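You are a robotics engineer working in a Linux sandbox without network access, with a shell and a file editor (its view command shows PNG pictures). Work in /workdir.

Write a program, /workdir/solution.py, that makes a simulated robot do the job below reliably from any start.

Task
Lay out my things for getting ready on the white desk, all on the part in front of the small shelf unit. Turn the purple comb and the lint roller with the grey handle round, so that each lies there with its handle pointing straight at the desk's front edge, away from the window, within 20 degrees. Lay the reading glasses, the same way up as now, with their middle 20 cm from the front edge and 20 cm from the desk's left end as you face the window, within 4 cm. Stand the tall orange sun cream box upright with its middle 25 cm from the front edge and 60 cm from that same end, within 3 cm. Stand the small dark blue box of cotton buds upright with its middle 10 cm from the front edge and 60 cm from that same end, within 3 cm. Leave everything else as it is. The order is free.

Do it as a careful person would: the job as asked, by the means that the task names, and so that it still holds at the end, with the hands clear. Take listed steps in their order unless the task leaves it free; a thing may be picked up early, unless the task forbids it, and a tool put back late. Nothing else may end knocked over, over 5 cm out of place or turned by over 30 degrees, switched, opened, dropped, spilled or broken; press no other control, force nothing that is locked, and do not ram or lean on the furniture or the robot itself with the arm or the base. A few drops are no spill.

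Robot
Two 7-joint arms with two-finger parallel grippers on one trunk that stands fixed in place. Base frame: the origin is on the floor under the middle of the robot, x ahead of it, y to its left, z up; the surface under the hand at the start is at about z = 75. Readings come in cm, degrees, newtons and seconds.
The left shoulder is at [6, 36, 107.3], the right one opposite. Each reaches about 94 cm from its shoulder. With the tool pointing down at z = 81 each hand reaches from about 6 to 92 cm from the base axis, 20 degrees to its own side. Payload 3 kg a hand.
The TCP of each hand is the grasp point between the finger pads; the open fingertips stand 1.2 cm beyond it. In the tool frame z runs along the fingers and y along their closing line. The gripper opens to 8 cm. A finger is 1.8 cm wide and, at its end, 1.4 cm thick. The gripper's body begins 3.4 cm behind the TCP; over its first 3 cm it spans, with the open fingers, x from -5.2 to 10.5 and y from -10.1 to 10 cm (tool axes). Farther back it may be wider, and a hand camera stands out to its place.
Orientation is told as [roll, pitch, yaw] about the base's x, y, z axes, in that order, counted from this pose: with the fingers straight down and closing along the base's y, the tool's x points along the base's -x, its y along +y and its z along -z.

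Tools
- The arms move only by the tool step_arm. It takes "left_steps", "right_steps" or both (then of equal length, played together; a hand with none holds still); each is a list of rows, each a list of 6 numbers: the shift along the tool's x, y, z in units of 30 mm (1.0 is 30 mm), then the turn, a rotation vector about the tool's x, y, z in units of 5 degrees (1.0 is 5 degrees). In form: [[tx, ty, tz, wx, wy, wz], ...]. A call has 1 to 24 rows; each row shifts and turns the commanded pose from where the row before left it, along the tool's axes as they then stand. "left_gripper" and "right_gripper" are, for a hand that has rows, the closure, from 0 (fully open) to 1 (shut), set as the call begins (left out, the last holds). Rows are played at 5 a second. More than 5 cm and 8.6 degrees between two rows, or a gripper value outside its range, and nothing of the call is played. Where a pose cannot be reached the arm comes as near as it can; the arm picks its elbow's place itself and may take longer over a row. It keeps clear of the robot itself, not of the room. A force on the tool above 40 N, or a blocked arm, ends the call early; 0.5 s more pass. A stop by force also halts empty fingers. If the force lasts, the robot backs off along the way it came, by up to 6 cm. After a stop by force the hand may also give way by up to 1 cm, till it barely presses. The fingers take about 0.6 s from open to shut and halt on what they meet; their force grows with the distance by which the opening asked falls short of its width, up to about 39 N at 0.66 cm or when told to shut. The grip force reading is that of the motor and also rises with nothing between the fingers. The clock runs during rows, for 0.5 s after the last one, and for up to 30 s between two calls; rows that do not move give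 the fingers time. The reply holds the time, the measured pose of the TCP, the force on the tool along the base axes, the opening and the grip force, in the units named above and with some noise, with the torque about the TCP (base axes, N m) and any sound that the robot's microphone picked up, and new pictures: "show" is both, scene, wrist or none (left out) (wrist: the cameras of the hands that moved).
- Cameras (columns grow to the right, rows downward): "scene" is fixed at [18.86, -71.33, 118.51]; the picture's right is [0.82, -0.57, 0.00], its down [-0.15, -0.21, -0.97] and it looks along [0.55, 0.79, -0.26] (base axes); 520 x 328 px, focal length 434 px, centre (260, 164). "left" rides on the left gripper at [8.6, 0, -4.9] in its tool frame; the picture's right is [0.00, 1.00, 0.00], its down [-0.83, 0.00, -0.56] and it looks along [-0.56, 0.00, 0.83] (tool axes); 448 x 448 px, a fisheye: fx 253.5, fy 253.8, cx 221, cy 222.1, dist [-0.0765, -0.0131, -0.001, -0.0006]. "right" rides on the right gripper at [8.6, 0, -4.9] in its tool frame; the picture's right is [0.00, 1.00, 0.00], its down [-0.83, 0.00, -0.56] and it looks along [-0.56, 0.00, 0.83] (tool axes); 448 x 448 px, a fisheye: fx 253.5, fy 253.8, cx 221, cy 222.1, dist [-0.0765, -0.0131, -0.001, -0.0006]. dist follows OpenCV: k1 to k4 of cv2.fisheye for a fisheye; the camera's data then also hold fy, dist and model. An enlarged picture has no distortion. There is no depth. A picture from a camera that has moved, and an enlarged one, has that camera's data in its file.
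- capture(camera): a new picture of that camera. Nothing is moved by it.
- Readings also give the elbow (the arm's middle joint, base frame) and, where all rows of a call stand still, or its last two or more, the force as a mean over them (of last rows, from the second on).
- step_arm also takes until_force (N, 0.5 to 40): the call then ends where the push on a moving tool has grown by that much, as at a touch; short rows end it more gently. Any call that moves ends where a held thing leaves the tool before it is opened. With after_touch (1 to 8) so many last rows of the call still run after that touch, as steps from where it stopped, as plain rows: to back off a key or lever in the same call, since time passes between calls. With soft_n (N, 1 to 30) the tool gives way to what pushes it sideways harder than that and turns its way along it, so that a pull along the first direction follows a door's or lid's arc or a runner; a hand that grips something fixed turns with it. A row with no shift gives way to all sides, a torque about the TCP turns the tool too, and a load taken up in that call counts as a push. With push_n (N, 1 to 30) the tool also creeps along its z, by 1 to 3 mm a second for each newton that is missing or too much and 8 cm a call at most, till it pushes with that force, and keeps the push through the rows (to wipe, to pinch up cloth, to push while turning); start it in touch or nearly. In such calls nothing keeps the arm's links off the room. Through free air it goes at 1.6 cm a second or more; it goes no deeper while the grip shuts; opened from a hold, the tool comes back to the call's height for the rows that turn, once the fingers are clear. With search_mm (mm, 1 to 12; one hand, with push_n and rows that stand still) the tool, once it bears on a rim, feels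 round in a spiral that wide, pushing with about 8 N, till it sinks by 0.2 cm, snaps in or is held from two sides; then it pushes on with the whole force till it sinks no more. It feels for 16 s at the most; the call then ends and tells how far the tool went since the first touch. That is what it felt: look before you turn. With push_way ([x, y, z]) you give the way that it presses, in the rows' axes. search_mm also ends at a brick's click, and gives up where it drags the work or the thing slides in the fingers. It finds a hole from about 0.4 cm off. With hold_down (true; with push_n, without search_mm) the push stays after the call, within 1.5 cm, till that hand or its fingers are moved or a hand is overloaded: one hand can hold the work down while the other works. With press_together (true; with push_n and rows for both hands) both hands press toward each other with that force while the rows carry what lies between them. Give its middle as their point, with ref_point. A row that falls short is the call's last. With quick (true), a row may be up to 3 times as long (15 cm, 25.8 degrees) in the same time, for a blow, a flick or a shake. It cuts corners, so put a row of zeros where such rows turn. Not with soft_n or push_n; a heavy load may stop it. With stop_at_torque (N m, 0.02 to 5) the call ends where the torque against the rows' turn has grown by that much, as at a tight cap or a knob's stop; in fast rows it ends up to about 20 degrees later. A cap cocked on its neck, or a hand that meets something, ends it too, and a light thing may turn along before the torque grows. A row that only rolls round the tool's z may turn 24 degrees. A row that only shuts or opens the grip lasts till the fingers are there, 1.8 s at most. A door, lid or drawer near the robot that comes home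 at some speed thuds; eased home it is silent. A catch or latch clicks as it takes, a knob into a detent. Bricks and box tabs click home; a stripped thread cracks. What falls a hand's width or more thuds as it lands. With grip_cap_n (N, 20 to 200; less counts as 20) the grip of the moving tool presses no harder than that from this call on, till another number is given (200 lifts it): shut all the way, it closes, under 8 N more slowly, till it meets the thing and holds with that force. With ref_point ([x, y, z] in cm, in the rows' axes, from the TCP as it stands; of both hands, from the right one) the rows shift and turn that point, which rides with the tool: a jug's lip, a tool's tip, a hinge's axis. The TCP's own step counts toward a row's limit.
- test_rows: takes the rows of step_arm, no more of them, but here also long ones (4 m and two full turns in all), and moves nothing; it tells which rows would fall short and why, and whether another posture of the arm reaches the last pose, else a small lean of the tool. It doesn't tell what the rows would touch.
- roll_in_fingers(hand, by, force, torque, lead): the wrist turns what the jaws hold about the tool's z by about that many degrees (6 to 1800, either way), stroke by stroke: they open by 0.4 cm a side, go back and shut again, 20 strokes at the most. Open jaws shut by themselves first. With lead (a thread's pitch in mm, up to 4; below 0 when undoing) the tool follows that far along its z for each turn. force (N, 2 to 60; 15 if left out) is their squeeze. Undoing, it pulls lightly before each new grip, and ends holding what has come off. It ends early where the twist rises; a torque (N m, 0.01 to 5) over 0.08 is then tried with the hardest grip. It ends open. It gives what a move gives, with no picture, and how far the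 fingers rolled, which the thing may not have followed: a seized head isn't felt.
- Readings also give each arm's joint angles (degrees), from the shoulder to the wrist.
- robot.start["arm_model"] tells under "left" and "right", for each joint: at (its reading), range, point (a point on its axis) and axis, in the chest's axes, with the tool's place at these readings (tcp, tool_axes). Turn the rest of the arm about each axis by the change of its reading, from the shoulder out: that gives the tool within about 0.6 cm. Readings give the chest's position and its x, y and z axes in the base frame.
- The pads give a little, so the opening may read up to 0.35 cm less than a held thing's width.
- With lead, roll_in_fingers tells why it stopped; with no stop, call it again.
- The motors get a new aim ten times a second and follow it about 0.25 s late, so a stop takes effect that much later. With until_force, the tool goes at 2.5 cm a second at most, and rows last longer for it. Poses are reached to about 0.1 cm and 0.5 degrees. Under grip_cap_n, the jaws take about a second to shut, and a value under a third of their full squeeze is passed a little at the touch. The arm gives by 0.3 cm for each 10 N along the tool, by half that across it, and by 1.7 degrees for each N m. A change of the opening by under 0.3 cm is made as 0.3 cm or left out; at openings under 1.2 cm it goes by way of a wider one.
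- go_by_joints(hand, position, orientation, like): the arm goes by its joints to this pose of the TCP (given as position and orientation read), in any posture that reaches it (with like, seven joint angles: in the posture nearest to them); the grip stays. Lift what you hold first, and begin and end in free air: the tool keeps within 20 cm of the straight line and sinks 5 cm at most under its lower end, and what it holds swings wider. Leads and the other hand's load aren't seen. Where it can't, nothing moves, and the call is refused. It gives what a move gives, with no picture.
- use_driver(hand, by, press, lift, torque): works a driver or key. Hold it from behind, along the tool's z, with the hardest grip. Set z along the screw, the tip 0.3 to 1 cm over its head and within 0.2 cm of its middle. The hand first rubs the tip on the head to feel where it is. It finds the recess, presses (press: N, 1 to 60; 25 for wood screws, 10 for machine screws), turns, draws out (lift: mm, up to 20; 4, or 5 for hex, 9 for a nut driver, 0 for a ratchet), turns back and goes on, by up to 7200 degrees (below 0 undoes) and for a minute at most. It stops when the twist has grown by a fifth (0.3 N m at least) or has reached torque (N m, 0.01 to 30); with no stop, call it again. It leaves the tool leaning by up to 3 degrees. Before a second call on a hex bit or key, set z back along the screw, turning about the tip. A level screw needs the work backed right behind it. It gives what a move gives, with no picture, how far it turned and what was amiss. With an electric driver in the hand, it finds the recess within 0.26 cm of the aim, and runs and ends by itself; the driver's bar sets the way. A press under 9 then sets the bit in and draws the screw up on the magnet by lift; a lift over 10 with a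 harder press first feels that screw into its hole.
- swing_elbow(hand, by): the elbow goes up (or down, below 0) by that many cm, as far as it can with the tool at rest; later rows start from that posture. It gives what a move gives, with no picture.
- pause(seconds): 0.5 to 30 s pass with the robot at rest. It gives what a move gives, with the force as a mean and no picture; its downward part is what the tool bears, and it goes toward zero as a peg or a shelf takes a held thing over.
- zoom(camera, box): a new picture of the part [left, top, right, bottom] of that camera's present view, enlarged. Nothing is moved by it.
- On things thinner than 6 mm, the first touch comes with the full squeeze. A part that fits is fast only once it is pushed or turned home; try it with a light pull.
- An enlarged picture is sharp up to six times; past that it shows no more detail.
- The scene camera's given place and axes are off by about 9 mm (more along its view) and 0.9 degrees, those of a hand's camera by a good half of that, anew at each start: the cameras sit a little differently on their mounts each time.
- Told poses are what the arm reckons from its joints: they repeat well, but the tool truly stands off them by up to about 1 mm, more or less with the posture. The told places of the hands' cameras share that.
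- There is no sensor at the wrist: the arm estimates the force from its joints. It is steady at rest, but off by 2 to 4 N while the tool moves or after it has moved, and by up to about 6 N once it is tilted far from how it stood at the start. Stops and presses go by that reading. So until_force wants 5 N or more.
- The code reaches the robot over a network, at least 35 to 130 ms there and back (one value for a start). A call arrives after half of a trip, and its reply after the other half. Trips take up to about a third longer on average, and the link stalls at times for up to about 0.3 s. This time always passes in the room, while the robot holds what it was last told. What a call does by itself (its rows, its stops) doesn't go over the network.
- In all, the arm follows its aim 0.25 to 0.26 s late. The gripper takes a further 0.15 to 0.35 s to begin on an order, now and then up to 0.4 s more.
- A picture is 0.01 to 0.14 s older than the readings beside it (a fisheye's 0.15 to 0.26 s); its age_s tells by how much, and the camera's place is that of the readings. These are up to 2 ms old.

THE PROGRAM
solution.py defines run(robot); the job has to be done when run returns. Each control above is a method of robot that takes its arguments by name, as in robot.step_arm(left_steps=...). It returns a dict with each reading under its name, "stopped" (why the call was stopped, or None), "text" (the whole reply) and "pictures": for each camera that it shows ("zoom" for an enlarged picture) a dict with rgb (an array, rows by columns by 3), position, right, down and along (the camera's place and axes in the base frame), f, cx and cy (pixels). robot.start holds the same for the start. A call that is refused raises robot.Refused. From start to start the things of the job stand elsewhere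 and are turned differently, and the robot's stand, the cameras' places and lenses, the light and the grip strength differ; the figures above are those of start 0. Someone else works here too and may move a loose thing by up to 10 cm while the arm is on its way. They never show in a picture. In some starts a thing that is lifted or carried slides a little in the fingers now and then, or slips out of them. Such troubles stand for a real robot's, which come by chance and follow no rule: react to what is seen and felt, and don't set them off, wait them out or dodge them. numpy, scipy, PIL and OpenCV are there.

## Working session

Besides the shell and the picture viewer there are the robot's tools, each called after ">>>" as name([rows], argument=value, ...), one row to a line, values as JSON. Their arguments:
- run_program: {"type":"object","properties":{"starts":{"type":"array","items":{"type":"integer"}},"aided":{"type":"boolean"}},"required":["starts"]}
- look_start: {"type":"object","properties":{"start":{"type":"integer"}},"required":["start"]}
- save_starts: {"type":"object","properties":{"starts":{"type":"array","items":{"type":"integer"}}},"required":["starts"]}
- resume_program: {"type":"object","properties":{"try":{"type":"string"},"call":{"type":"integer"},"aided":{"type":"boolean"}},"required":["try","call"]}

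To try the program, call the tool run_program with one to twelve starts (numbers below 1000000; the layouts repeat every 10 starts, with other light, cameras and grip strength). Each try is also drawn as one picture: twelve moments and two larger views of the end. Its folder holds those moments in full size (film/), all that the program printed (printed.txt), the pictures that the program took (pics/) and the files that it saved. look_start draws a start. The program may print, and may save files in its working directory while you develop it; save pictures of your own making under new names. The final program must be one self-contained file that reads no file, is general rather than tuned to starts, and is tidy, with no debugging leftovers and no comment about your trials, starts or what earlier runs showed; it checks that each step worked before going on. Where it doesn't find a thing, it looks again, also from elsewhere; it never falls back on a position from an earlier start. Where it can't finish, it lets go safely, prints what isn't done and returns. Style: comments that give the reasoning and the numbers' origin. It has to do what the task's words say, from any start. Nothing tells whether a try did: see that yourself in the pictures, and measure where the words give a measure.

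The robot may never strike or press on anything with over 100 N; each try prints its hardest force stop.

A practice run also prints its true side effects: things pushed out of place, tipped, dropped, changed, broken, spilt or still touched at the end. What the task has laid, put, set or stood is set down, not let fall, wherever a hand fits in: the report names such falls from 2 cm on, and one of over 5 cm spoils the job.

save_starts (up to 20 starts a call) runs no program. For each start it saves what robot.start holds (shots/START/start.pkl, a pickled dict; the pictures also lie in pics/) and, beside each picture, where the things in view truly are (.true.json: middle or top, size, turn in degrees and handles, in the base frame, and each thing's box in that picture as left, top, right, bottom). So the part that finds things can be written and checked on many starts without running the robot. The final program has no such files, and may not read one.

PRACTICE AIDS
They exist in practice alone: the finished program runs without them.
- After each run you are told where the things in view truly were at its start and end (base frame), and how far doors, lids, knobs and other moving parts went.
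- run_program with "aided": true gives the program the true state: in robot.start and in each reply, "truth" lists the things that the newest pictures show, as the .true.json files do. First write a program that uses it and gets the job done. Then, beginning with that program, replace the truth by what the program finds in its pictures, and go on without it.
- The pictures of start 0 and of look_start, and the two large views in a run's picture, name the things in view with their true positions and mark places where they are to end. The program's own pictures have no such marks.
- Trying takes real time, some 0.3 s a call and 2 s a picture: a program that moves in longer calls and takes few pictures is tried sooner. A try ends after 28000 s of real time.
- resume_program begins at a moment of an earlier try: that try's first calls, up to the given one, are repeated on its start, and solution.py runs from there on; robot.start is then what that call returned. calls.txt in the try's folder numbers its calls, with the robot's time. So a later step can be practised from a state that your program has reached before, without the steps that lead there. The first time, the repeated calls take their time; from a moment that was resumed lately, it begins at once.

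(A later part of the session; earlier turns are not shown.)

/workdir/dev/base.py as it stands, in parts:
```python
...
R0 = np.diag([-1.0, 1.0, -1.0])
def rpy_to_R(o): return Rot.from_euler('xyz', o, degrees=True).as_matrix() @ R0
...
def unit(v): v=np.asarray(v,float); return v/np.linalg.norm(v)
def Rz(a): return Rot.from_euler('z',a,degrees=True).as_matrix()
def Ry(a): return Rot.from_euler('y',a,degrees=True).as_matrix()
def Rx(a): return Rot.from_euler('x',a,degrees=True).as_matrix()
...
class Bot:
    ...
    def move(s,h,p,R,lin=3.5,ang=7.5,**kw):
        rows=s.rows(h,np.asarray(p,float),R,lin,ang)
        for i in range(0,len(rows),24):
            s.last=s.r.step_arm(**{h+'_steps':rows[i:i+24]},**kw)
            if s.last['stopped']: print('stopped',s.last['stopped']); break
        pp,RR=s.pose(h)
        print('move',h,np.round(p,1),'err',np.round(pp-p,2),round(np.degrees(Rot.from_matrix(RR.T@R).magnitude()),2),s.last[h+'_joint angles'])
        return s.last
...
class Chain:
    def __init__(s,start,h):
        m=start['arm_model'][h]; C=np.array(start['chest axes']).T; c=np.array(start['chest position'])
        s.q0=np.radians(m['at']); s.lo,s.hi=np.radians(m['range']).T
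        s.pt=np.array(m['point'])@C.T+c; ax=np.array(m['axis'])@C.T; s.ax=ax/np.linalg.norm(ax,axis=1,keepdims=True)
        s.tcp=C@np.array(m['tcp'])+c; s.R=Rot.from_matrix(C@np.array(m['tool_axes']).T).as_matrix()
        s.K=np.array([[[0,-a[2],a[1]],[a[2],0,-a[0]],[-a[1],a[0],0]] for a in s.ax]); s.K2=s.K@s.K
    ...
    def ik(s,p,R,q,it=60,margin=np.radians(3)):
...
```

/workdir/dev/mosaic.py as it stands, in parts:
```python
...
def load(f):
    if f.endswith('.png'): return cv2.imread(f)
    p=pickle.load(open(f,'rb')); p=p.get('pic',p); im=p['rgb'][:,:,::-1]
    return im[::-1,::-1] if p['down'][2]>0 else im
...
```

View /workdir/view/a.png

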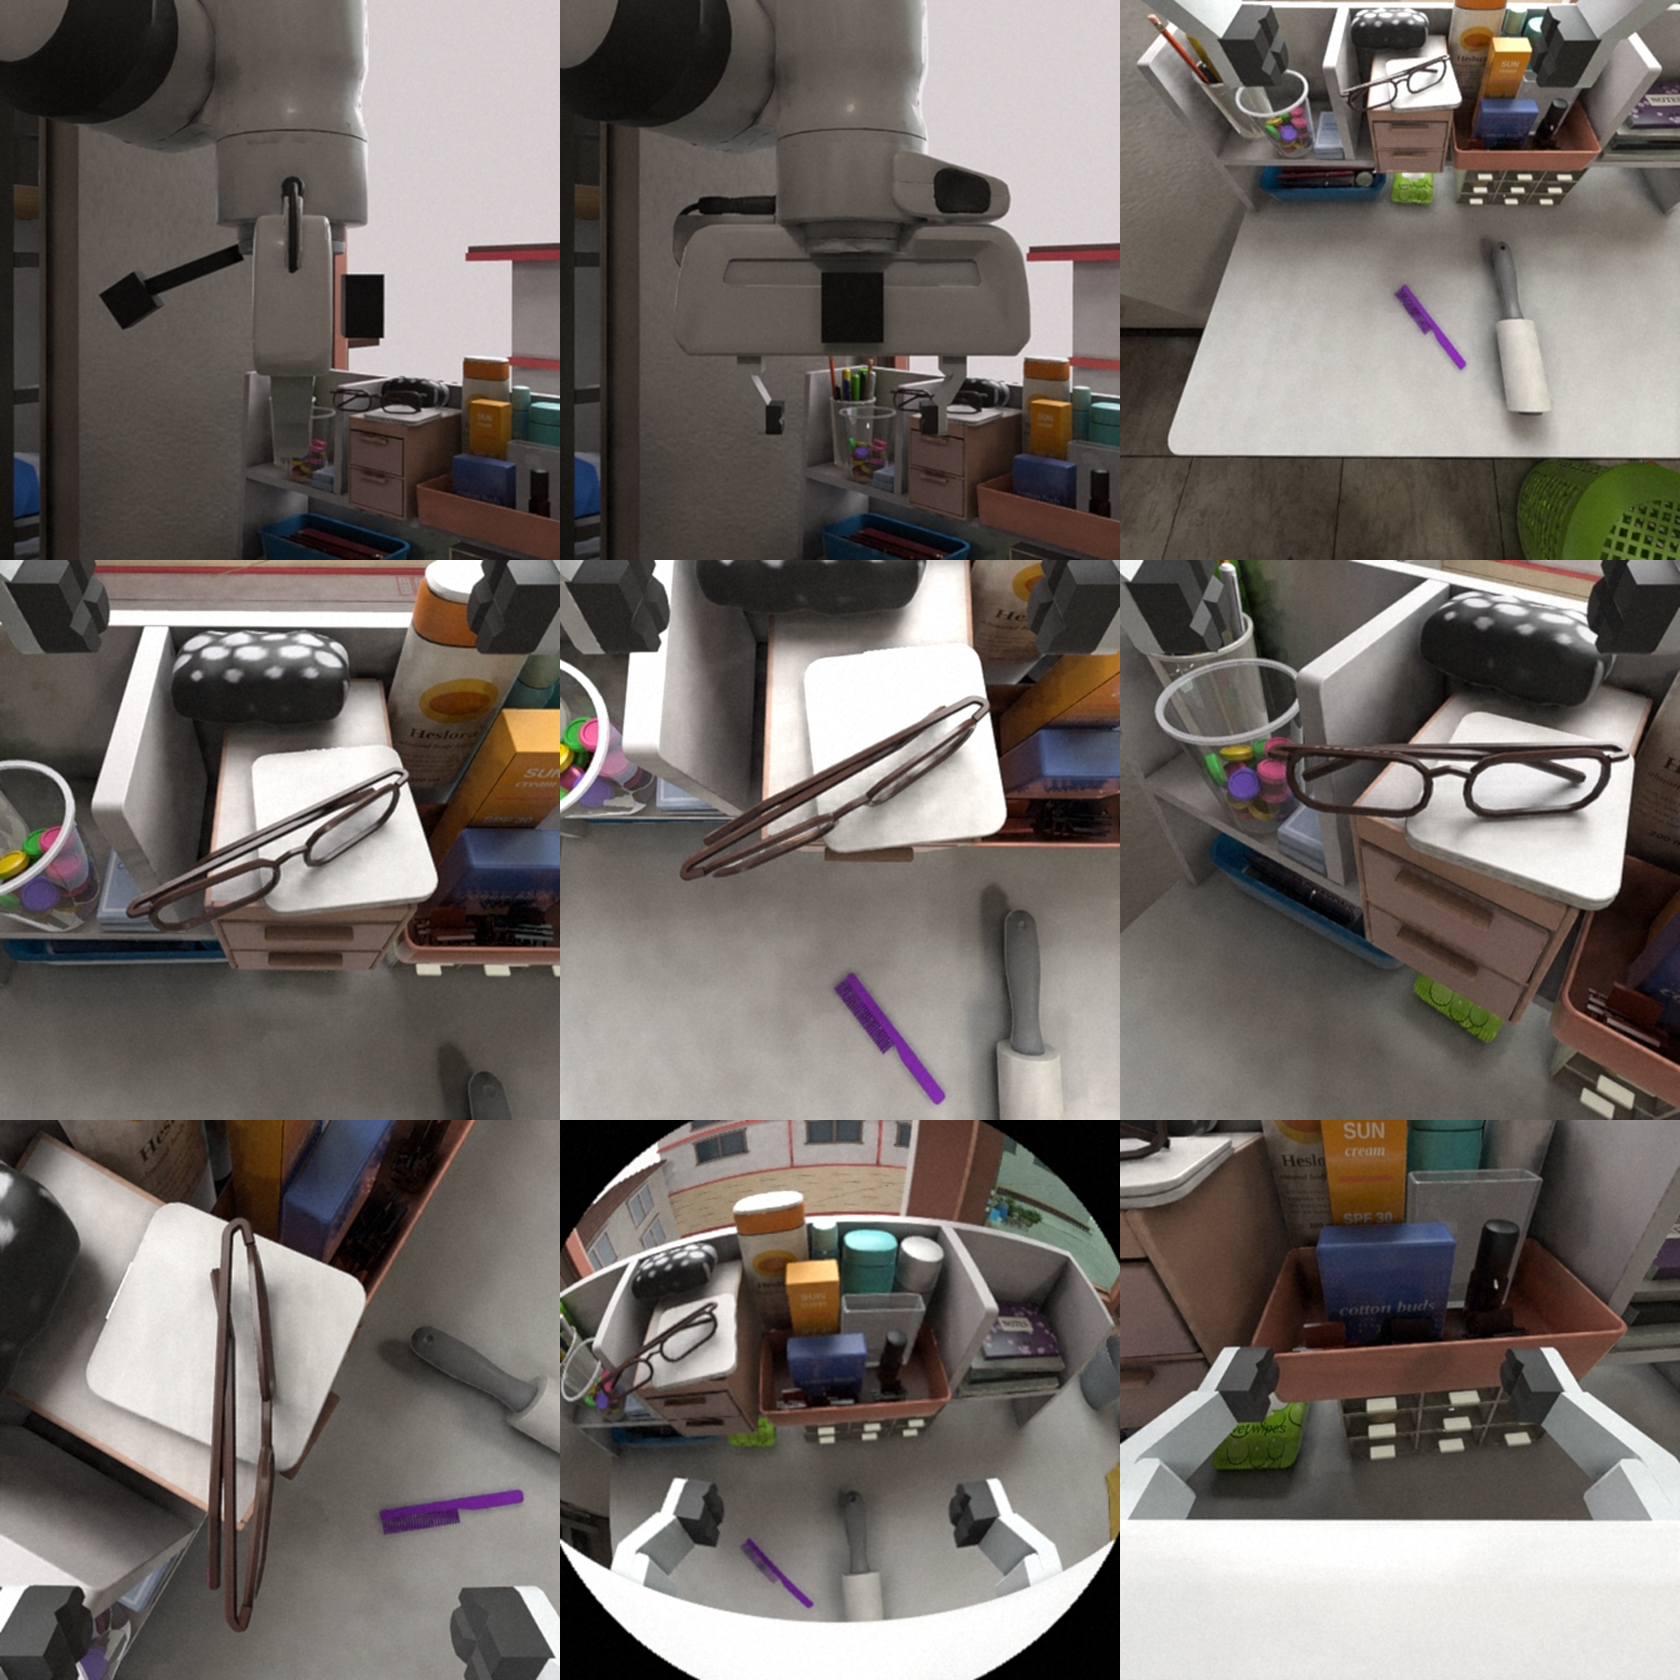

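```bash
cd /workdir; cat > dev/t2.py <<'EOF'
import sys; sys.path.insert(0,'dev')
from base import *
import glob
np.set_printoptions(precision=1,suppress=True,linewidth=200)
st=pickle.load(open('shots/0/start.pkl','rb'))
ch={h:Chain(st,h) for h in('left','right')}
rng=np.random.default_rng(0)
for x0,y0 in [(51.8,44),(51.8,39),(51.8,34),(46.8,39),(46.8,34)]:
    W=lambda u,v,z:np.array([x0+u,y0-v,z])
    for lean in (0,10):
      for t in (0,10,15,20,25,30,35,40,45):
        c=ch['left']; q0=rng.uniform(c.lo,c.hi,(100,7))
        R=Rz(-60)@Rx(lean)@Ry(-t)@R0@Rz(180)
        q,e=c.ik(W(33.4,28.7,104.5),R,q0,80); q=q[e<0.05]
        q=q[np.abs(q[:,0])<np.radians(110)]
        if len(q):
            m=np.minimum(q-c.lo,c.hi-q).min(1); i=np.argmax(m)
            if q[i,3]>np.radians(27) or 1: print(x0,y0,'lean',lean,'tilt',t,np.degrees(q[i]),R[:,2], 'q4max',np.degrees(q[:,3].max()))
            if q[:,3].max()>np.radians(45): break
# triangulate by hand-picked points (mosaic coordinates, 560 px tiles)
R='runs/004_start1/'
def ray(f,x,y,flip=True):
    p=pickle.load(open(glob.glob(R+f+'*')[0],'rb'))['pic']; h,w=p['rgb'].shape[:2]
    x=x*w/560; y=y*h/560
    if flip: x,y=w-x,h-y
    d=p['along']+(x-p['cx'])/p['f']*p['right']+(y-p['cy'])/p['f']*p['down']
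    return p['position'],unit(d)
a=45; U=Rz(a)@[1,0,0]; V=Rz(a)@[0,-1,0]; O=np.array([52,52,0])-16.7*U-39*V
def tri(n,*rs):
    A=sum(np.eye(3)-np.outer(d,d) for o,d in rs); b=sum((np.eye(3)-np.outer(d,d))@o for o,d in rs)
    X=np.linalg.solve(A,b); print(n,np.array([(X-O)@U,(X-O)@V,X[2]]),[round(np.linalg.norm(np.cross(X-o,d)),2) for o,d in rs])
tri('left divider front top',ray('005',108,240),ray('009',195,118),ray('003',209,62))
tri('left divider back top',ray('005',157,68),ray('009',335,28),ray('003',222,10))
tri('glasses left hinge',ray('005',130,350),ray('007',124,314),ray('009',150,187),ray('011',238,508,False))
tri('glasses right hinge',ray('005',406,212),ray('007',426,141),ray('009',503,190),ray('011',240,100,False))
tri('bridge',ray('005',294,292),ray('007',291,247),ray('009',331,211),ray('011',267,303,False))
tri('right lens bottom',ray('005',358,290),ray('009',415,254))
tri('left lens bottom',ray('005',218,352),ray('009',240,252))
tri('right temple tip',ray('009',461,221),ray('011',215,152,False))
tri('pouch top',ray('005',262,92),ray('009',400,50),ray('003',270,18))
EOF
python3 dev/t2.py
```

```text
51.8 44 lean 0 tilt 20 [ 40.6  71.5 -81.5  49.1  89.1  88.2 112.5] [ 0.2 -0.3 -0.9] q4max 50.26118353618064
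51.8 44 lean 10 tilt 10 [  44.2   82.9 -103.5   49.8   98.3   91.7  113.8] [ 0.2 -0.1 -1. ] q4max 50.7780456285688
51.8 39 lean 0 tilt 25 [ 44.3  75.1 -87.   50.2  99.5  86.9 114.4] [ 0.2 -0.4 -0.9] q4max 50.506050774966
51.8 39 lean 10 tilt 15 [ -12.5   79.2   94.4   49.   -87.8   82.7 -204. ] [ 0.3 -0.1 -1. ] q4max 49.749712812332284
51.8 34 lean 0 tilt 30 [  -9.9   92.7  116.    49.3  -97.6   80.  -203.4] [ 0.3 -0.4 -0.9] q4max 50.426907048433605
51.8 34 lean 10 tilt 20 [  -7.9   82.8   99.4   46.5  -92.9   79.6 -202.7] [ 0.3 -0.2 -0.9] q4max 47.510802745573294
46.8 39 lean 0 tilt 10 [ -13.5   88.3  114.3   55.   -99.5  101.3 -199.6] [ 0.1 -0.2 -1. ] q4max 55.683750732338396
46.8 39 lean 10 tilt 0 [ -11.2   74.4   91.    52.6  -87.7   97.  -198.8] [ 0.2  0.1 -1. ] q4max 54.82356816361266
46.8 34 lean 0 tilt 10 [  -6.2   77.    93.    44.1  -79.4   92.1 -200.6] [ 0.1 -0.2 -1. ] q4max 46.53215535689676
46.8 34 lean 10 tilt 0 [   2.3   73.9   85.8   36.5  -86.4   96.8 -202. ] [ 0.2  0.1 -1. ] q4max 38.4458896123614
46.8 34 lean 10 tilt 10 [ -12.8   72.4   86.2   58.5  -80.2   83.8 -194.9] [ 0.2 -0.1 -1. ] q4max 61.371662245335386
left divider front top [ 34.8  21.4 104.8] [np.float64(0.13), np.float64(0.25), np.float64(0.25)]
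left divider back top [ 49.2  20.9 103.1] [np.float64(0.45), np.float64(0.52), np.float64(0.15)]
glasses left hinge [ 30.1  23.3 104.7] [np.float64(0.11), np.float64(0.24), np.float64(0.1), np.float64(0.37)]
glasses right hinge [ 36.5  34.4 104.7] [np.float64(0.16), np.float64(0.17), np.float64(0.16), np.float64(0.47)]
bridge [ 32.5  29.3 104.4] [np.float64(0.08), np.float64(0.3), np.float64(0.05), np.float64(0.41)]
right lens bottom [ 33.4  32.2 102.9] [np.float64(0.13), np.float64(0.13)]
left lens bottom [ 31.   26.1 101.9] [np.float64(0.14), np.float64(0.14)]
right temple tip [ 37.4  33.5 102. ] [np.float64(0.29), np.float64(0.29)]
pouch top [ 43.3  27.6 105.4] [np.float64(0.08), np.float64(0.14), np.float64(0.22)]
```

```bash
cd /workdir; cat > dev/t3.py <<'EOF'
import sys; sys.path.insert(0,'dev')
from base import *
import json
def proj(p,X):
    d=X-p['position']; x,y,z=d@p['right'],d@p['down'],d@p['along']
    if p.get('model')=='fisheye':
        r=np.hypot(x,y); t=np.arctan2(r,z); k=p['dist']; td=t*(1+k[0]*t**2+k[1]*t**4+k[2]*t**6+k[3]*t**8)
        s=td/np.maximum(r,1e-9); return np.where(t<1.25,p['f']*x*s+p['cx'],-9),p['fy']*y*s+p['cy']
    return np.where(z>0,p['f']*x/z+p['cx'],-9),p['f']*y/z+p['cy']
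ims=[]
for s,c in [(2,'left'),(1,'right'),(1,'left'),(5,'scene')]:
    st=pickle.load(open(f'shots/{s}/start.pkl','rb'))
    t=[t for t in json.load(open(f'shots/{s}/pics/000_left.true.json'))['things'] if 'top' in t][0]
    a=t['yaw']+90; U=Rz(a)@[1,0,0]; V=Rz(a)@[0,-1,0]; O=np.array(t['top'])*[1,1,0]-16.7*U-39*V
    u,v=np.meshgrid(np.arange(60,-60,-0.25),np.arange(-60,140,0.25),indexing='ij')
    X=O+u[...,None]*U+v[...,None]*V+[0,0,75]
    mx,my=proj(st['pictures'][c],X)
    im=cv2.remap(st['pictures'][c]['rgb'][:,:,::-1],(mx-.5).astype('f4'),(my-.5).astype('f4'),cv2.INTER_LINEAR).copy()
    for uu in range(-40,60,20):
        for vv in range(-40,140,20): cv2.drawMarker(im,(int((vv+60)*4),int((60-uu)*4)),(0,0,255) if uu or vv else (0,255,255),0,7)
    ims.append(im)
cv2.imwrite('view/a.png',np.vstack([np.hstack(ims[:2]),np.hstack(ims[2:])]))
EOF
python3 dev/t3.py
```

```text
(no output)
```

View /workdir/view/a.png

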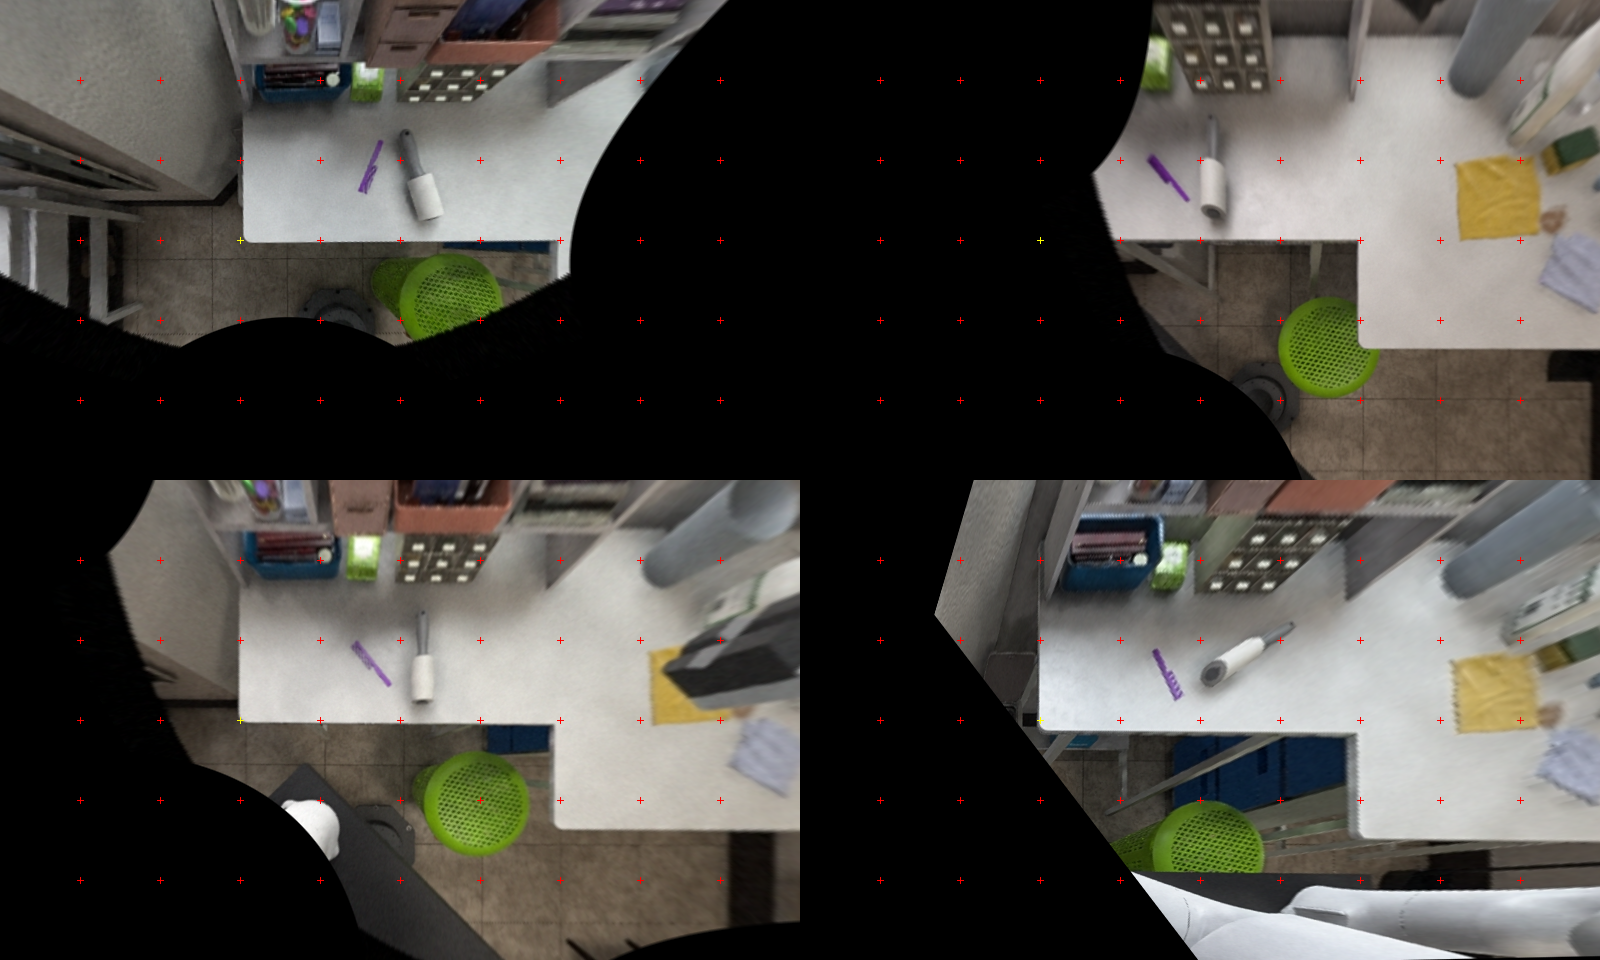

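```bash
cd /workdir; python3 -c "
import pickle,glob,numpy as np
for f in ['002','003','014','015']:
    p=pickle.load(open(glob.glob('runs/004_start1/'+f+'*pkl')[0],'rb'))['pic']
    print(f,{k:(v.shape if k=='rgb' else v) for k,v in p.items()})
import sys; sys.path.insert(0,'dev')
from base import *
for s in range(6):
    st=pickle.load(open(f'shots/{s}/start.pkl','rb'))
    for h in ('left','right'):
        p=st['pictures'][h]; R=rpy_to_R(st[h+'_orientation']); print(s,h,np.round(R.T@(p['position']-st[h+'_position']),2),np.round(R.T@p['along'],4),p['f'],p['cx'],p['cy'],p['dist'][0])
"; cat runs/004_start1/calls.txt | head -12 | cut -c1-200
```

```text
002 {'position': array([ 38.37,  51.15, 124.86]), 'right': array([-0.7062,  0.708 , -0.0029]), 'down': array([0.5841, 0.585 , 0.5627]), 'along': array([ 0.4002,  0.3957, -0.8266]), 'f': 253.5, 'cx': 221.0, 'cy': 222.1, 'fy': 253.8, 'dist': array([-0.0765, -0.0131, -0.001 , -0.0006]), 'model': 'fisheye', 'age_s': 0.235, 'rgb': (448, 448, 3)}
003 {'position': array([ 38.37,  51.14, 124.86]), 'right': array([-0.7059,  0.7083, -0.0025]), 'down': array([0.5845, 0.5844, 0.5629]), 'along': array([ 0.4003,  0.3958, -0.8265]), 'f': 244.1, 'cx': 215.8, 'cy': 305.5, 'age_s': 0.255, 'rgb': (448, 448, 3)}
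014 {'position': array([ 58.51,  54.73, 105.52]), 'right': array([ 0.6413, -0.7674, -0.0018]), 'down': array([-0.4305, -0.3577, -0.8286]), 'along': array([ 0.6352,  0.5322, -0.5597]), 'f': 253.5, 'cx': 221.0, 'cy': 222.1, 'fy': 253.8, 'dist': array([-0.0765, -0.0131, -0.001 , -0.0006]), 'model': 'fisheye', 'age_s': 0.259, 'rgb': (448, 448, 3)}
015 {'position': array([ 58.49,  54.71, 105.53]), 'right': array([ 0.6412, -0.7674, -0.002 ]), 'down': array([-0.4306, -0.3576, -0.8286]), 'along': array([ 0.6352,  0.5322, -0.5598]), 'f': 222.2, 'cx': 215.2, 'cy': 116.0, 'age_s': 0.255, 'rgb': (448, 448, 3)}
0 left [ 8.61  0.03 -4.84] [-0.5625  0.0019  0.8268] 253.5 221.0 222.1 -0.0765
0 right [ 8.54 -0.02 -4.92] [-0.5619  0.0014  0.8272] 253.5 221.0 222.1 -0.0765
1 left [ 8.56 -0.01 -4.87] [-0.5627 -0.001   0.8266] 253.5 221.0 222.1 -0.0765
1 right [ 8.64 -0.02 -4.93] [-5.624e-01 -5.000e-04  8.269e-01] 253.5 221.0 222.1 -0.0765
2 left [ 8.55 -0.03 -4.9 ] [-0.5613 -0.0014  0.8277] 253.5 221.0 222.1 -0.0765
2 right [ 8.65  0.04 -4.93] [-0.5609 -0.0016  0.8279] 253.5 221.0 222.1 -0.0765
3 left [ 8.62 -0.01 -4.87] [-5.624e-01 -7.000e-04  8.269e-01] 253.5 221.0 222.1 -0.0765
3 right [ 8.54 -0.02 -4.91] [-5.631e-01 -4.000e-04  8.265e-01] 253.5 221.0 222.1 -0.0765
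4 left [ 8.57 -0.04 -4.88] [-0.5632  0.0027  0.8263] 253.5 221.0 222.1 -0.0765
4 right [ 8.64  0.01 -4.92] [-0.5636  0.0017  0.826 ] 253.5 221.0 222.1 -0.0765
5 left [ 8.55  0.01 -4.86] [-5.621e-01  6.000e-04  8.271e-01] 253.5 221.0 222.1 -0.0765
5 right [ 8.63 -0.02 -4.92] [-5.629e-01  1.000e-04  8.265e-01] 253.5 221.0 222.1 -0.0765
1 1.6 s go_by_joints
2 5.3 s go_by_joints
3 5.5 s zoom
4 8.3 s go_by_joints
5 8.4 s zoom
6 11.4 s go_by_joints
7 14.3 s go_by_joints
8 14.4 s capture
9 14.5 s zoom
10 16.3 s go_by_joints
11 16.4 s capture
12 16.5 s zoom
```

```bash
mkdir -p /workdir/src; cd /workdir; df -h . | tail -1; cat > src/10_geometry.py <<'EOF'
import itertools
import warnings
from dataclasses import dataclass

import cv2
import numpy as np
from scipy import ndimage
from scipy.optimize import least_squares
from scipy.spatial.transform import Rotation

# ----------------------------------------------------------------------------
# Geometry.  Lengths are cm, angles degrees (joints: radians); a pose is a 4 x 4
# matrix in the base frame.
# ----------------------------------------------------------------------------

X, Y, Z = np.eye(3)
TOOL_DOWN = np.diag([-1.0, 1.0, -1.0])  # the tool's axes at orientation [0, 0, 0]


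class Setback(Exception):
    """A step did not work out; the caller looks again and tries anew."""


def unit(vector):
    vector = np.asarray(vector, float)
    return vector / (np.linalg.norm(vector, axis=-1, keepdims=True) + 1e-12)


def wrap(angle):
    return (angle + 180.0) % 360.0 - 180.0


def turn(axis, angle):
    return Rotation.from_rotvec(np.asarray(axis, float) * angle, degrees=True).as_matrix()


def pose(position=(0, 0, 0), axes=np.eye(3)):
    matrix = np.eye(4)
    matrix[:3, :3], matrix[:3, 3] = axes, position
    return matrix


def inverse(matrix):
    return pose(-matrix[:3, :3].T @ matrix[:3, 3], matrix[:3, :3].T)


def place(matrix, points):
    """Points of a frame, told in the frame that it stands in."""
    return np.asarray(points, float) @ matrix[:3, :3].T + matrix[:3, 3]


def shifted(matrix, shift):
    return pose(matrix[:3, 3] + shift, matrix[:3, :3])


def heading(vector):
    return np.degrees(np.arctan2(vector[1], vector[0]))


def apart(first, second):
    """The distance and the angle between two poses."""
    angle = Rotation.from_matrix(first[:3, :3].T @ second[:3, :3]).magnitude()
    return np.linalg.norm(first[:3, 3] - second[:3, 3]), np.degrees(angle)


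def between(first, second, length, angle):
    """Poses on the straight way to `second`, at most `length` and `angle` apart."""
    distance, swing = apart(first, second)
    count = max(1, int(np.ceil(max(distance / length, swing / angle) - 1e-6)))
    axis = Rotation.from_matrix(first[:3, :3].T @ second[:3, :3]).as_rotvec(degrees=True)
    return [pose(first[:3, 3] + part * (second[:3, 3] - first[:3, 3]), first[:3, :3] @ turn(axis, part))
            for part in np.arange(1, count + 1) / count]


def tool_axes(azimuth, tilt, camera_on_top):
    """Fingers raised by `tilt` from straight down toward `azimuth`, closing level."""
    return turn(Z, azimuth) @ turn(Y, -tilt) @ TOOL_DOWN @ turn(Z, 180 * camera_on_top)


def grid(xs, ys, zs):
    return np.array(list(itertools.product(xs, ys, zs)), float)


def corners(size):
    return grid((-0.5, 0.5), (-0.5, 0.5), (-0.5, 0.5)) * size


def clearance(balls, blocks):
    """The smallest gap between balls (..., n, 4: middle and radius) and blocks (pose, size)."""
    gap = np.full(balls.shape[:-2], 99.0)
    for where, size in blocks:
        outside = np.abs((balls[..., :3] - where[:3, 3]) @ where[:3, :3]) - np.asarray(size) / 2
        distance = np.linalg.norm(np.maximum(outside, 0), axis=-1) + np.minimum(outside.max(-1), 0)
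        gap = np.minimum(gap, (distance - balls[..., 3]).min(-1))
    return gap


def balls_at(points, radius):
    points = np.atleast_2d(np.asarray(points, float))
    return np.column_stack([points, np.full(len(points), radius)])


def place_balls(matrix, balls):
    """Balls of a frame (or of a stack of frames), told in the base frame."""
    middles = balls[:, :3] @ np.swapaxes(matrix[..., :3, :3], -1, -2) + matrix[..., None, :3, 3]
    return np.concatenate([middles, np.broadcast_to(balls[:, 3:], middles.shape[:-1] + (1,))], -1)


EOF
cat > src/20_arm.py <<'EOF'
# ----------------------------------------------------------------------------
# The arms: kinematics, a rough shape for keeping clear of things, and moves.
# ----------------------------------------------------------------------------

FULL_OPENING = 8.0
FINGERTIP = 1.2      # the fingertips stand this far beyond the TCP
FINGER_WIDTH = 1.8
CAMERA_MOUNT = pose((8.6, 0, -4.9), np.column_stack([Y, unit((-0.827, 0, -0.562)), unit((-0.562, 0, 0.827))]))
STRETCHED_ELBOW = np.radians(28)  # the elbow's reading at which the arm is longest

# The hand in the tool frame.  The spans are the data sheet's; the thickness of
# the body (4.4 cm) and its add-ons were measured in pictures of the hand.
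HAND = np.vstack([
    balls_at(grid((-2.2, 2.2), np.linspace(-10.1, 10.1, 11), (-3.4,)), 0.0),  # edges of the body's face
    balls_at(grid((0,), np.linspace(-8, 8, 5), (-5.7,)), 2.3),
    balls_at(grid((0,), np.linspace(-7.5, 7.5, 5), (-9.0,)), 3.0),
    balls_at(grid((-5.2,), (-1.7, 1.7), (-5.0, -9.0)), 0.0),                  # box opposite the camera
    balls_at((8.6, 0, -4.9), 1.9), balls_at((5.0, 0, -8.0), 1.2),             # camera and its stalk
    balls_at(grid((0,), (0,), (-13, -18, -23)), 4.8),                         # last link
    balls_at(grid((-5.0,), (-5.0, 5.0), (-13.0,)), 2.5),                      # its button housing
])


def hand_balls(opening):
    """The hand with its fingers, which thicken from 1.4 cm at the tip toward the body."""
    side = opening / 2
    edges = (-FINGER_WIDTH / 2, FINGER_WIDTH / 2)
    tips = grid(edges, (-side - 1.4, -side, side, side + 1.4), (FINGERTIP,))
    roots = grid((0,), (-side - 1.4, side + 1.4), (-0.6, -2.4))
    return np.vstack([HAND, balls_at(tips, 0.0), balls_at(roots, 1.0)])


class Arm:
    """One arm.  `link` is the robot together with its latest readings."""

    def __init__(self, link, side):
        self.link, self.side = link, side
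        start = link.robot.start
        model = start["arm_model"][side]
        chest = pose(start["chest position"], np.array(start["chest axes"]).T)
        self.zero = np.radians(model["at"])
        self.low, self.high = np.radians(model["range"]).T
        self.low[3] = STRETCHED_ELBOW
        self.pivots = place(chest, model["point"])
        self.axes = unit(np.array(model["axis"]) @ chest[:3, :3].T)
        self.cross = np.array([np.cross(np.eye(3), axis) for axis in self.axes])
        tool = chest @ pose(model["tcp"], np.array(model["tool_axes"]).T)
        self.tool_at_zero = pose(tool[:3, 3], Rotation.from_matrix(tool[:3, :3]).as_matrix())
        self.shoulder = self.pivots[1]
        self.load = np.zeros((0, 4))   # balls round a held thing, in the tool frame
        self.camera_error = None       # true camera pose in the told one, once measured

    # Readings

    def reading(self, name):
        return self.link.readings[f"{self.side}_{name}"]

    @property
    def tool(self):
        axes = Rotation.from_euler("xyz", self.reading("orientation"), degrees=True).as_matrix()
        return pose(self.reading("position"), axes @ TOOL_DOWN)

    @property
    def joints(self):
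        return np.radians(self.reading("joint angles"))

    @property
    def opening(self):
        return self.reading("grip_width")

    # Kinematics, on stacks of postures

    def forward(self, joints):
        """Tool poses, and each joint's pivot and axis."""
        change = np.atleast_2d(joints) - self.zero
        count = len(change)
        spin, shift = np.tile(np.eye(3), (count, 1, 1)), np.zeros((count, 3))
        pivots, axes = np.empty((count, 7, 3)), np.empty((count, 7, 3))
        for i, cross in enumerate(self.cross):
            pivots[:, i], axes[:, i] = spin @ self.pivots[i] + shift, spin @ self.axes[i]
            angle = change[:, i, None, None]
            spin = spin @ (np.eye(3) + np.sin(angle) * cross + (1 - np.cos(angle)) * (cross @ cross))
            shift = pivots[:, i] - spin @ self.pivots[i]
        moved = np.tile(np.eye(4), (count, 1, 1))
        moved[:, :3, :3], moved[:, :3, 3] = spin, shift
        return moved @ self.tool_at_zero, pivots, axes

    def solve(self, target, joints, rounds=8, relax=0):
        """Postures near `joints` that reach the target, and which of them do.

        In the first `relax` rounds the spare freedom moves joints off their limits.
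        """
        joints = np.array(np.atleast_2d(joints), float)
        for step in range(rounds + 1):
            tools, pivots, axes = self.forward(joints)
            twist = Rotation.from_matrix(target[:3, :3] @ np.swapaxes(tools[:, :3, :3], 1, 2)).as_rotvec()
            error = np.hstack([target[:3, 3] - tools[:, :3, 3], 30 * twist])  # a radian counts as 30 cm
            size = np.linalg.norm(error, axis=1)
            if step == rounds or (step >= relax and size.max() < 0.01):
                return joints, size < 0.05
            rates = np.concatenate([np.cross(axes, tools[:, None, :3, 3] - pivots), 30 * axes], 2)
            jacobian = np.swapaxes(rates, 1, 2)
            solver = rates @ np.linalg.inv(jacobian @ rates + (0.1 + size)[:, None, None] * np.eye(6))
            ease = np.zeros_like(joints)
            if step < relax:
                ease = 0.15 * (np.exp((self.low - joints) / 0.4) - np.exp((joints - self.high) / 0.4))
            change = ease + (solver @ (error[..., None] - jacobian @ ease[..., None]))[..., 0]
            change *= np.minimum(1, 0.35 / (np.abs(change).max(1, keepdims=True) + 1e-9))
            joints = np.clip(joints + change, self.low, self.high)

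    def postures(self, target, count=40):
        """Distinct postures that reach the target, with the upper arm leaning forward or upright."""
        wrist_reach = np.linalg.norm(place(target, (0, 0, -20.7)) - self.shoulder)
        if wrist_reach > 81:  # upper arm, forearm and the wrist's offset, end to end
            return np.zeros((0, 7))
        rng = np.random.default_rng(1)
        seeds = rng.uniform(np.radians([-50, -40, -90, 50, -140, 10, -190]),
                            np.radians([70, 70, 90, 140, 140, 130, 100]), (count, 7))
        joints, reached = self.solve(target, np.vstack([self.joints, seeds]), rounds=40, relax=22)
        kept = []
        for posture in joints[reached & (np.abs(joints[:, 0]) < np.radians(100))]:
            if all(np.abs(posture - other).max() > 0.25 for other in kept):
                kept.append(posture)
        return np.array(kept).reshape(-1, 7)

    def follow(self, joints, targets, relax=0):
        """Carry each posture along the targets: (postures, targets, 7), and which ones get through."""
        way, through = [], np.ones(len(joints), bool)
        for target in targets:
            moved, reached = self.solve(target, joints, rounds=relax + 7, relax=relax)
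            through &= reached & (np.abs(moved - joints).max(1) < 0.6)
            joints = moved
            way.append(joints)
        return np.stack(way, 1), through

    def spare(self, joints):
        """Degrees left to the nearest joint limit."""
        return np.degrees(np.minimum(joints - self.low, self.high - joints).min(-1))

    def shape(self, joints):
        """Balls round the upper arm, round the forearm and round the hand with its load."""
        tools, pivots, axes = self.forward(joints)
        shoulder, elbow, wrist = pivots[:, 1], pivots[:, 3], pivots[:, 4]

        def chain(points, radius):
            return np.concatenate([np.stack(points, 1), np.full((len(tools), len(points), 1), radius)], 2)

        upper = chain([shoulder + part * (elbow - shoulder) for part in (0.35, 0.7, 1.0)], 8.5)
        fore = chain([elbow + part * (wrist - elbow) for part in (0.3, 0.55, 0.8)]
                     + [wrist + 4 * axes[:, 5], wrist - 4 * axes[:, 5]], 6.5)
        return upper, fore, place_balls(tools, np.vstack([hand_balls(self.opening), self.load]))

    # Moves

    def play(self, rows, **options):
        reply = None
        for first in range(0, len(rows), 24):
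            reply = self.link.call("step_arm", **{f"{self.side}_steps": rows[first:first + 24]}, **options)
            if reply["stopped"]:
                break
        return reply["stopped"]

    def line(self, target, step=2.0, **options):
        """Go straight to a pose by `step` cm a row; gives the reason for a stop, or None."""
        way = [self.tool] + between(self.tool, target, step, 6.0)
        rows = []
        for before, after in zip(way, way[1:]):
            change = inverse(before) @ after
            twist = Rotation.from_matrix(change[:3, :3]).as_rotvec(degrees=True)
            rows.append([*(change[:3, 3] / 3).tolist(), *(twist / 5).tolist()])  # units of 3 cm and 5 degrees
        return self.play(rows, **options)

    def reach(self, target, step=2.0, **options):
        """Like line, for moves that have to arrive."""
        stopped = self.line(target, step, **options)
        distance, angle = apart(self.tool, target)
        if stopped or distance > 0.6 or angle > 2.5:
            raise Setback(f"the {self.side} hand fell short by {distance:.1f} cm ({stopped or 'no stop'})")

    def fingers(self, opening, force=200):
        closure = float(np.clip(1 - opening / FULL_OPENING, 0, 1))
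        self.play([[0.0] * 6], **{f"{self.side}_gripper": closure}, grip_cap_n=force)

    def hop(self, joints, splits=2):
        """Go to a posture by the joints; a hop that the robot refuses is made in halves."""
        target = self.forward(joints)[0][0]
        with warnings.catch_warnings():
            warnings.simplefilter("ignore")  # level fingers make the three angles ambiguous, not wrong
            angles = Rotation.from_matrix(target[:3, :3] @ TOOL_DOWN).as_euler("xyz", degrees=True)
        try:
            reply = self.link.call("go_by_joints", hand=self.side, position=target[:3, 3].tolist(),
                                   orientation=angles.tolist(), like=np.degrees(joints).tolist())
        except self.link.robot.Refused as refusal:
            if not splits:
                raise Setback(f"the {self.side} arm refuses a move: {refusal}")
            self.hop((self.joints + joints) / 2, splits - 1)
            self.hop(joints, splits - 1)
            return
        if reply["stopped"]:
            raise Setback(f"the {self.side} arm was stopped: {reply['stopped']}")


class Link:
    """The robot, with the readings of its latest reply."""

    def __init__(self, robot):
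        self.robot, self.readings = robot, robot.start

    def call(self, name, **arguments):
        reply = getattr(self.robot, name)(**arguments)
        if "left_position" in reply:
            self.readings = reply
        return reply


EOF
cat > src/30_room.py <<'EOF'
# ----------------------------------------------------------------------------
# The desk and the room round it.  Desk measures: u from the front edge toward
# the window, v from the left end toward the right.
# ----------------------------------------------------------------------------

DESK_Z = 75.0
DESK_WIDTH = 78.5   # of the front edge, up to the side table; the shelf unit is as wide
SIDE_TABLE = 27.0   # how far the side table juts out beyond that edge
SHELF_FRONT = 31.0  # the shelf unit and what stands on it begin here

# The furniture as blocks (u, v and z spans), triangulated from pictures and rounded outward.
DESK_TOP = [((0, 52), (0, 220), (0, DESK_Z)), ((-SIDE_TABLE, 0), (DESK_WIDTH, 220), (0, DESK_Z))]
SHELF_UNIT = [
    ((SHELF_FRONT + 2, 52), (0, DESK_WIDTH + 1), (DESK_Z, 90)),  # lower level
    ((SHELF_FRONT, 52), (0, DESK_WIDTH + 1), (89, 95)),          # board and tray
    ((SHELF_FRONT - 0.5, 52), (24, 36), (89, 102.5)),            # chest of drawers
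    ((34, 52), (0, 23), (95, 105)), ((34, 52), (55, DESK_WIDTH + 1), (95, 105)),  # walls of the bays
    ((35, 52), (36, 55), (95, 100.5)), ((41, 52), (23, 55), (95, 106.5)),         # small things, back row
    ((34, 46), (0, 13), (105, 110)), ((42, 52), (34, 42), (106, 109.5)),          # pens, lotion bottle
]
SURROUNDINGS = [
    ((50, 90), (-60, 220), (0, 250)),      # window
    ((20, 90), (-120, -20), (0, 250)), ((34, 90), (-20, -1), (0, 250)),  # wall left of the desk
    ((15, 52), (95, 220), (DESK_Z, 115)),  # things on the side table
]


class Desk:
    """The desk's front left corner and the direction of the window, in the base frame."""

    def __init__(self, corner, azimuth):
        self.azimuth = azimuth
        self.frame = pose((corner[0], corner[1], 0), turn(Z, azimuth))
        self.inward, self.rightward = self.frame[:3, 0], -self.frame[:3, 1]

    def at(self, u, v, z=DESK_Z):
        return place(self.frame, np.stack(np.broadcast_arrays(u, np.negative(v), z), -1))

    def measures(self, points):
        """(u, v, z) of base frame points."""
        return place(inverse(self.frame), points) * (1, -1, 1)

    def blocks(self, spans):
        return [(pose(self.at(*np.mean(span, 1)), self.frame[:3, :3]), np.ptp(span, axis=1)) for span in spans]


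# The robot's own stand and the columns under its shoulders (base frame).
OWN_STAND = [(pose((0, 0, 37)), (36, 110, 76)), (pose((6, 36, 95)), (20, 20, 42)), (pose((6, -36, 95)), (20, 20, 42))]


class Mover:
    """Moves the arms through free air, clear of the furniture, the things and each other."""

    SAFE_GAP = 2.5

    def __init__(self, arms):
        self.arms, self.desk, self.things = arms, None, []

    def other(self, arm):
        return next(each for each in self.arms if each is not arm)

    def obstacles(self, but=None, shelf=True):
        if self.desk is None:  # nothing is known yet: keep above the height of any furniture
            return [(pose((120, 0, 55)), (190, 400, 110))]
        spans = DESK_TOP + SURROUNDINGS + (SHELF_UNIT if shelf else [])
        return self.desk.blocks(spans) + [block for thing in self.things if thing is not but
                                          for block in thing.blocks()]

    def gaps(self, arm, joints, but=None, hand=True, other_arm=True):
        """The arm's smallest gap to anything, for each posture."""
        upper, fore, tool = arm.shape(joints)
        outer = np.concatenate([fore, tool], 1)
        gap = np.minimum(clearance(np.concatenate([upper, outer if hand else fore], 1), self.obstacles(but)),
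                         clearance(outer, OWN_STAND))
        pairs = [(tool, upper)]
        if other_arm:
            partner = self.other(arm)
            theirs = np.concatenate(partner.shape(partner.joints), 1)
            theirs = theirs[:, theirs[0, :, 3] > 1.5] + (0, 0, 0, 3)  # the large balls, grown to cover the rest
            pairs.append((np.concatenate([upper, outer], 1), theirs))
        for first, second in pairs:
            distance = np.linalg.norm(first[:, :, None, :3] - second[:, None, :, :3], axis=-1)
            gap = np.minimum(gap, (distance - first[:, :, None, 3] - second[:, None, :, 3]).min((1, 2)))
        return gap

    def route(self, arm, goal, but=None):
        """A free way in joint space: straight, or by way of one or two postures tried at random."""
        start = arm.joints
        need = min(self.SAFE_GAP, self.gaps(arm, np.array([start, goal]), but).min() - 0.3)

        def free(first, second):
            count = 2 + int(np.abs(second - first).max() / 0.05)
            way = np.linspace(first, second, count)
            return all(self.gaps(arm, part, but).min() >= need for part in (way[2::5], way) if len(part))

        if free(start, goal):
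            return [goal]
        rng = np.random.default_rng(2)
        from_start, to_goal = [], []
        for spread in (0.2, 0.35, 0.5, 0.7, 0.9):
            vias = start + rng.uniform(0, 1, (60, 1)) * (goal - start) + rng.normal(0, spread, (60, 7))
            vias = vias[arm.spare(vias) > 8]
            vias = vias[self.gaps(arm, vias, but) > need + 2]
            for via in sorted(vias, key=lambda via: np.linalg.norm(via - start) + np.linalg.norm(via - goal))[:20]:
                first, second = free(start, via), free(via, goal)
                if first and second:
                    return [via, goal]
                from_start += [via] * first
                to_goal += [via] * second
            for first, second in itertools.product(from_start[-5:], to_goal[-5:]):
                if free(first, second):
                    return [first, second, goal]
        return None

    def travel(self, arm, goal, but=None):
        """Take the arm to a posture; the other arm withdraws first if it is in the way."""
        way = self.route(arm, goal, but) if self.gaps(arm, goal, but, hand=False)[0] > 0 else None
        if way is None and not len(self.other(arm).load):
            self.park(self.other(arm))
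            way = self.route(arm, goal, but)
        if way is None:
            raise Setback(f"no free way for the {arm.side} arm")
        self.go_along(arm, way)

    @staticmethod
    def go_along(arm, way):
        for posture in way:
            # In hops of up to 70 degrees the robot's own way stays on the one that was checked.
            count = int(np.ceil(np.abs(posture - arm.joints).max() / np.radians(70) - 0.02))
            for part in np.linspace(arm.joints, posture, count + 1)[1:]:
                arm.hop(part)

    def park(self, arm):
        """Fold the arm back on its own side, the hand above all that stands on the desk."""
        outward = np.sign(arm.shoulder[1])
        target = pose(arm.shoulder + (32, 8 * outward, 16), TOOL_DOWN)
        if apart(arm.tool, target)[0] < 2:
            return
        goal = arm.solve(target, np.radians([-10, -45, 0, 135, 0, 90, -10]), rounds=30)[0][0]
        way = self.route(arm, goal)
        if way is None:
            raise Setback(f"no free way back for the {arm.side} arm")
        self.go_along(arm, way)

    def take_up(self, options, but=None, wait_for=None):
        """Bring a hand to the first of the (arm, tool pose) options that it reaches freely."""
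        for arm, target in options:
            if clearance(place_balls(target, hand_balls(arm.opening)), self.obstacles(but)) < self.SAFE_GAP:
                continue
            joints = arm.postures(target, 16)
            if len(joints):
                busy = bool(len(self.other(arm).load))
                joints = joints[(arm.spare(joints) > 6) & (self.gaps(arm, joints, but, other_arm=busy) > 2)]
            if len(joints):
                self.travel(arm, min(joints, key=lambda posture: np.linalg.norm(posture - arm.joints)), but)
                return arm
        return None


EOF
```

```text
/dev/vda        252G  1.5G   80G   2% /
```

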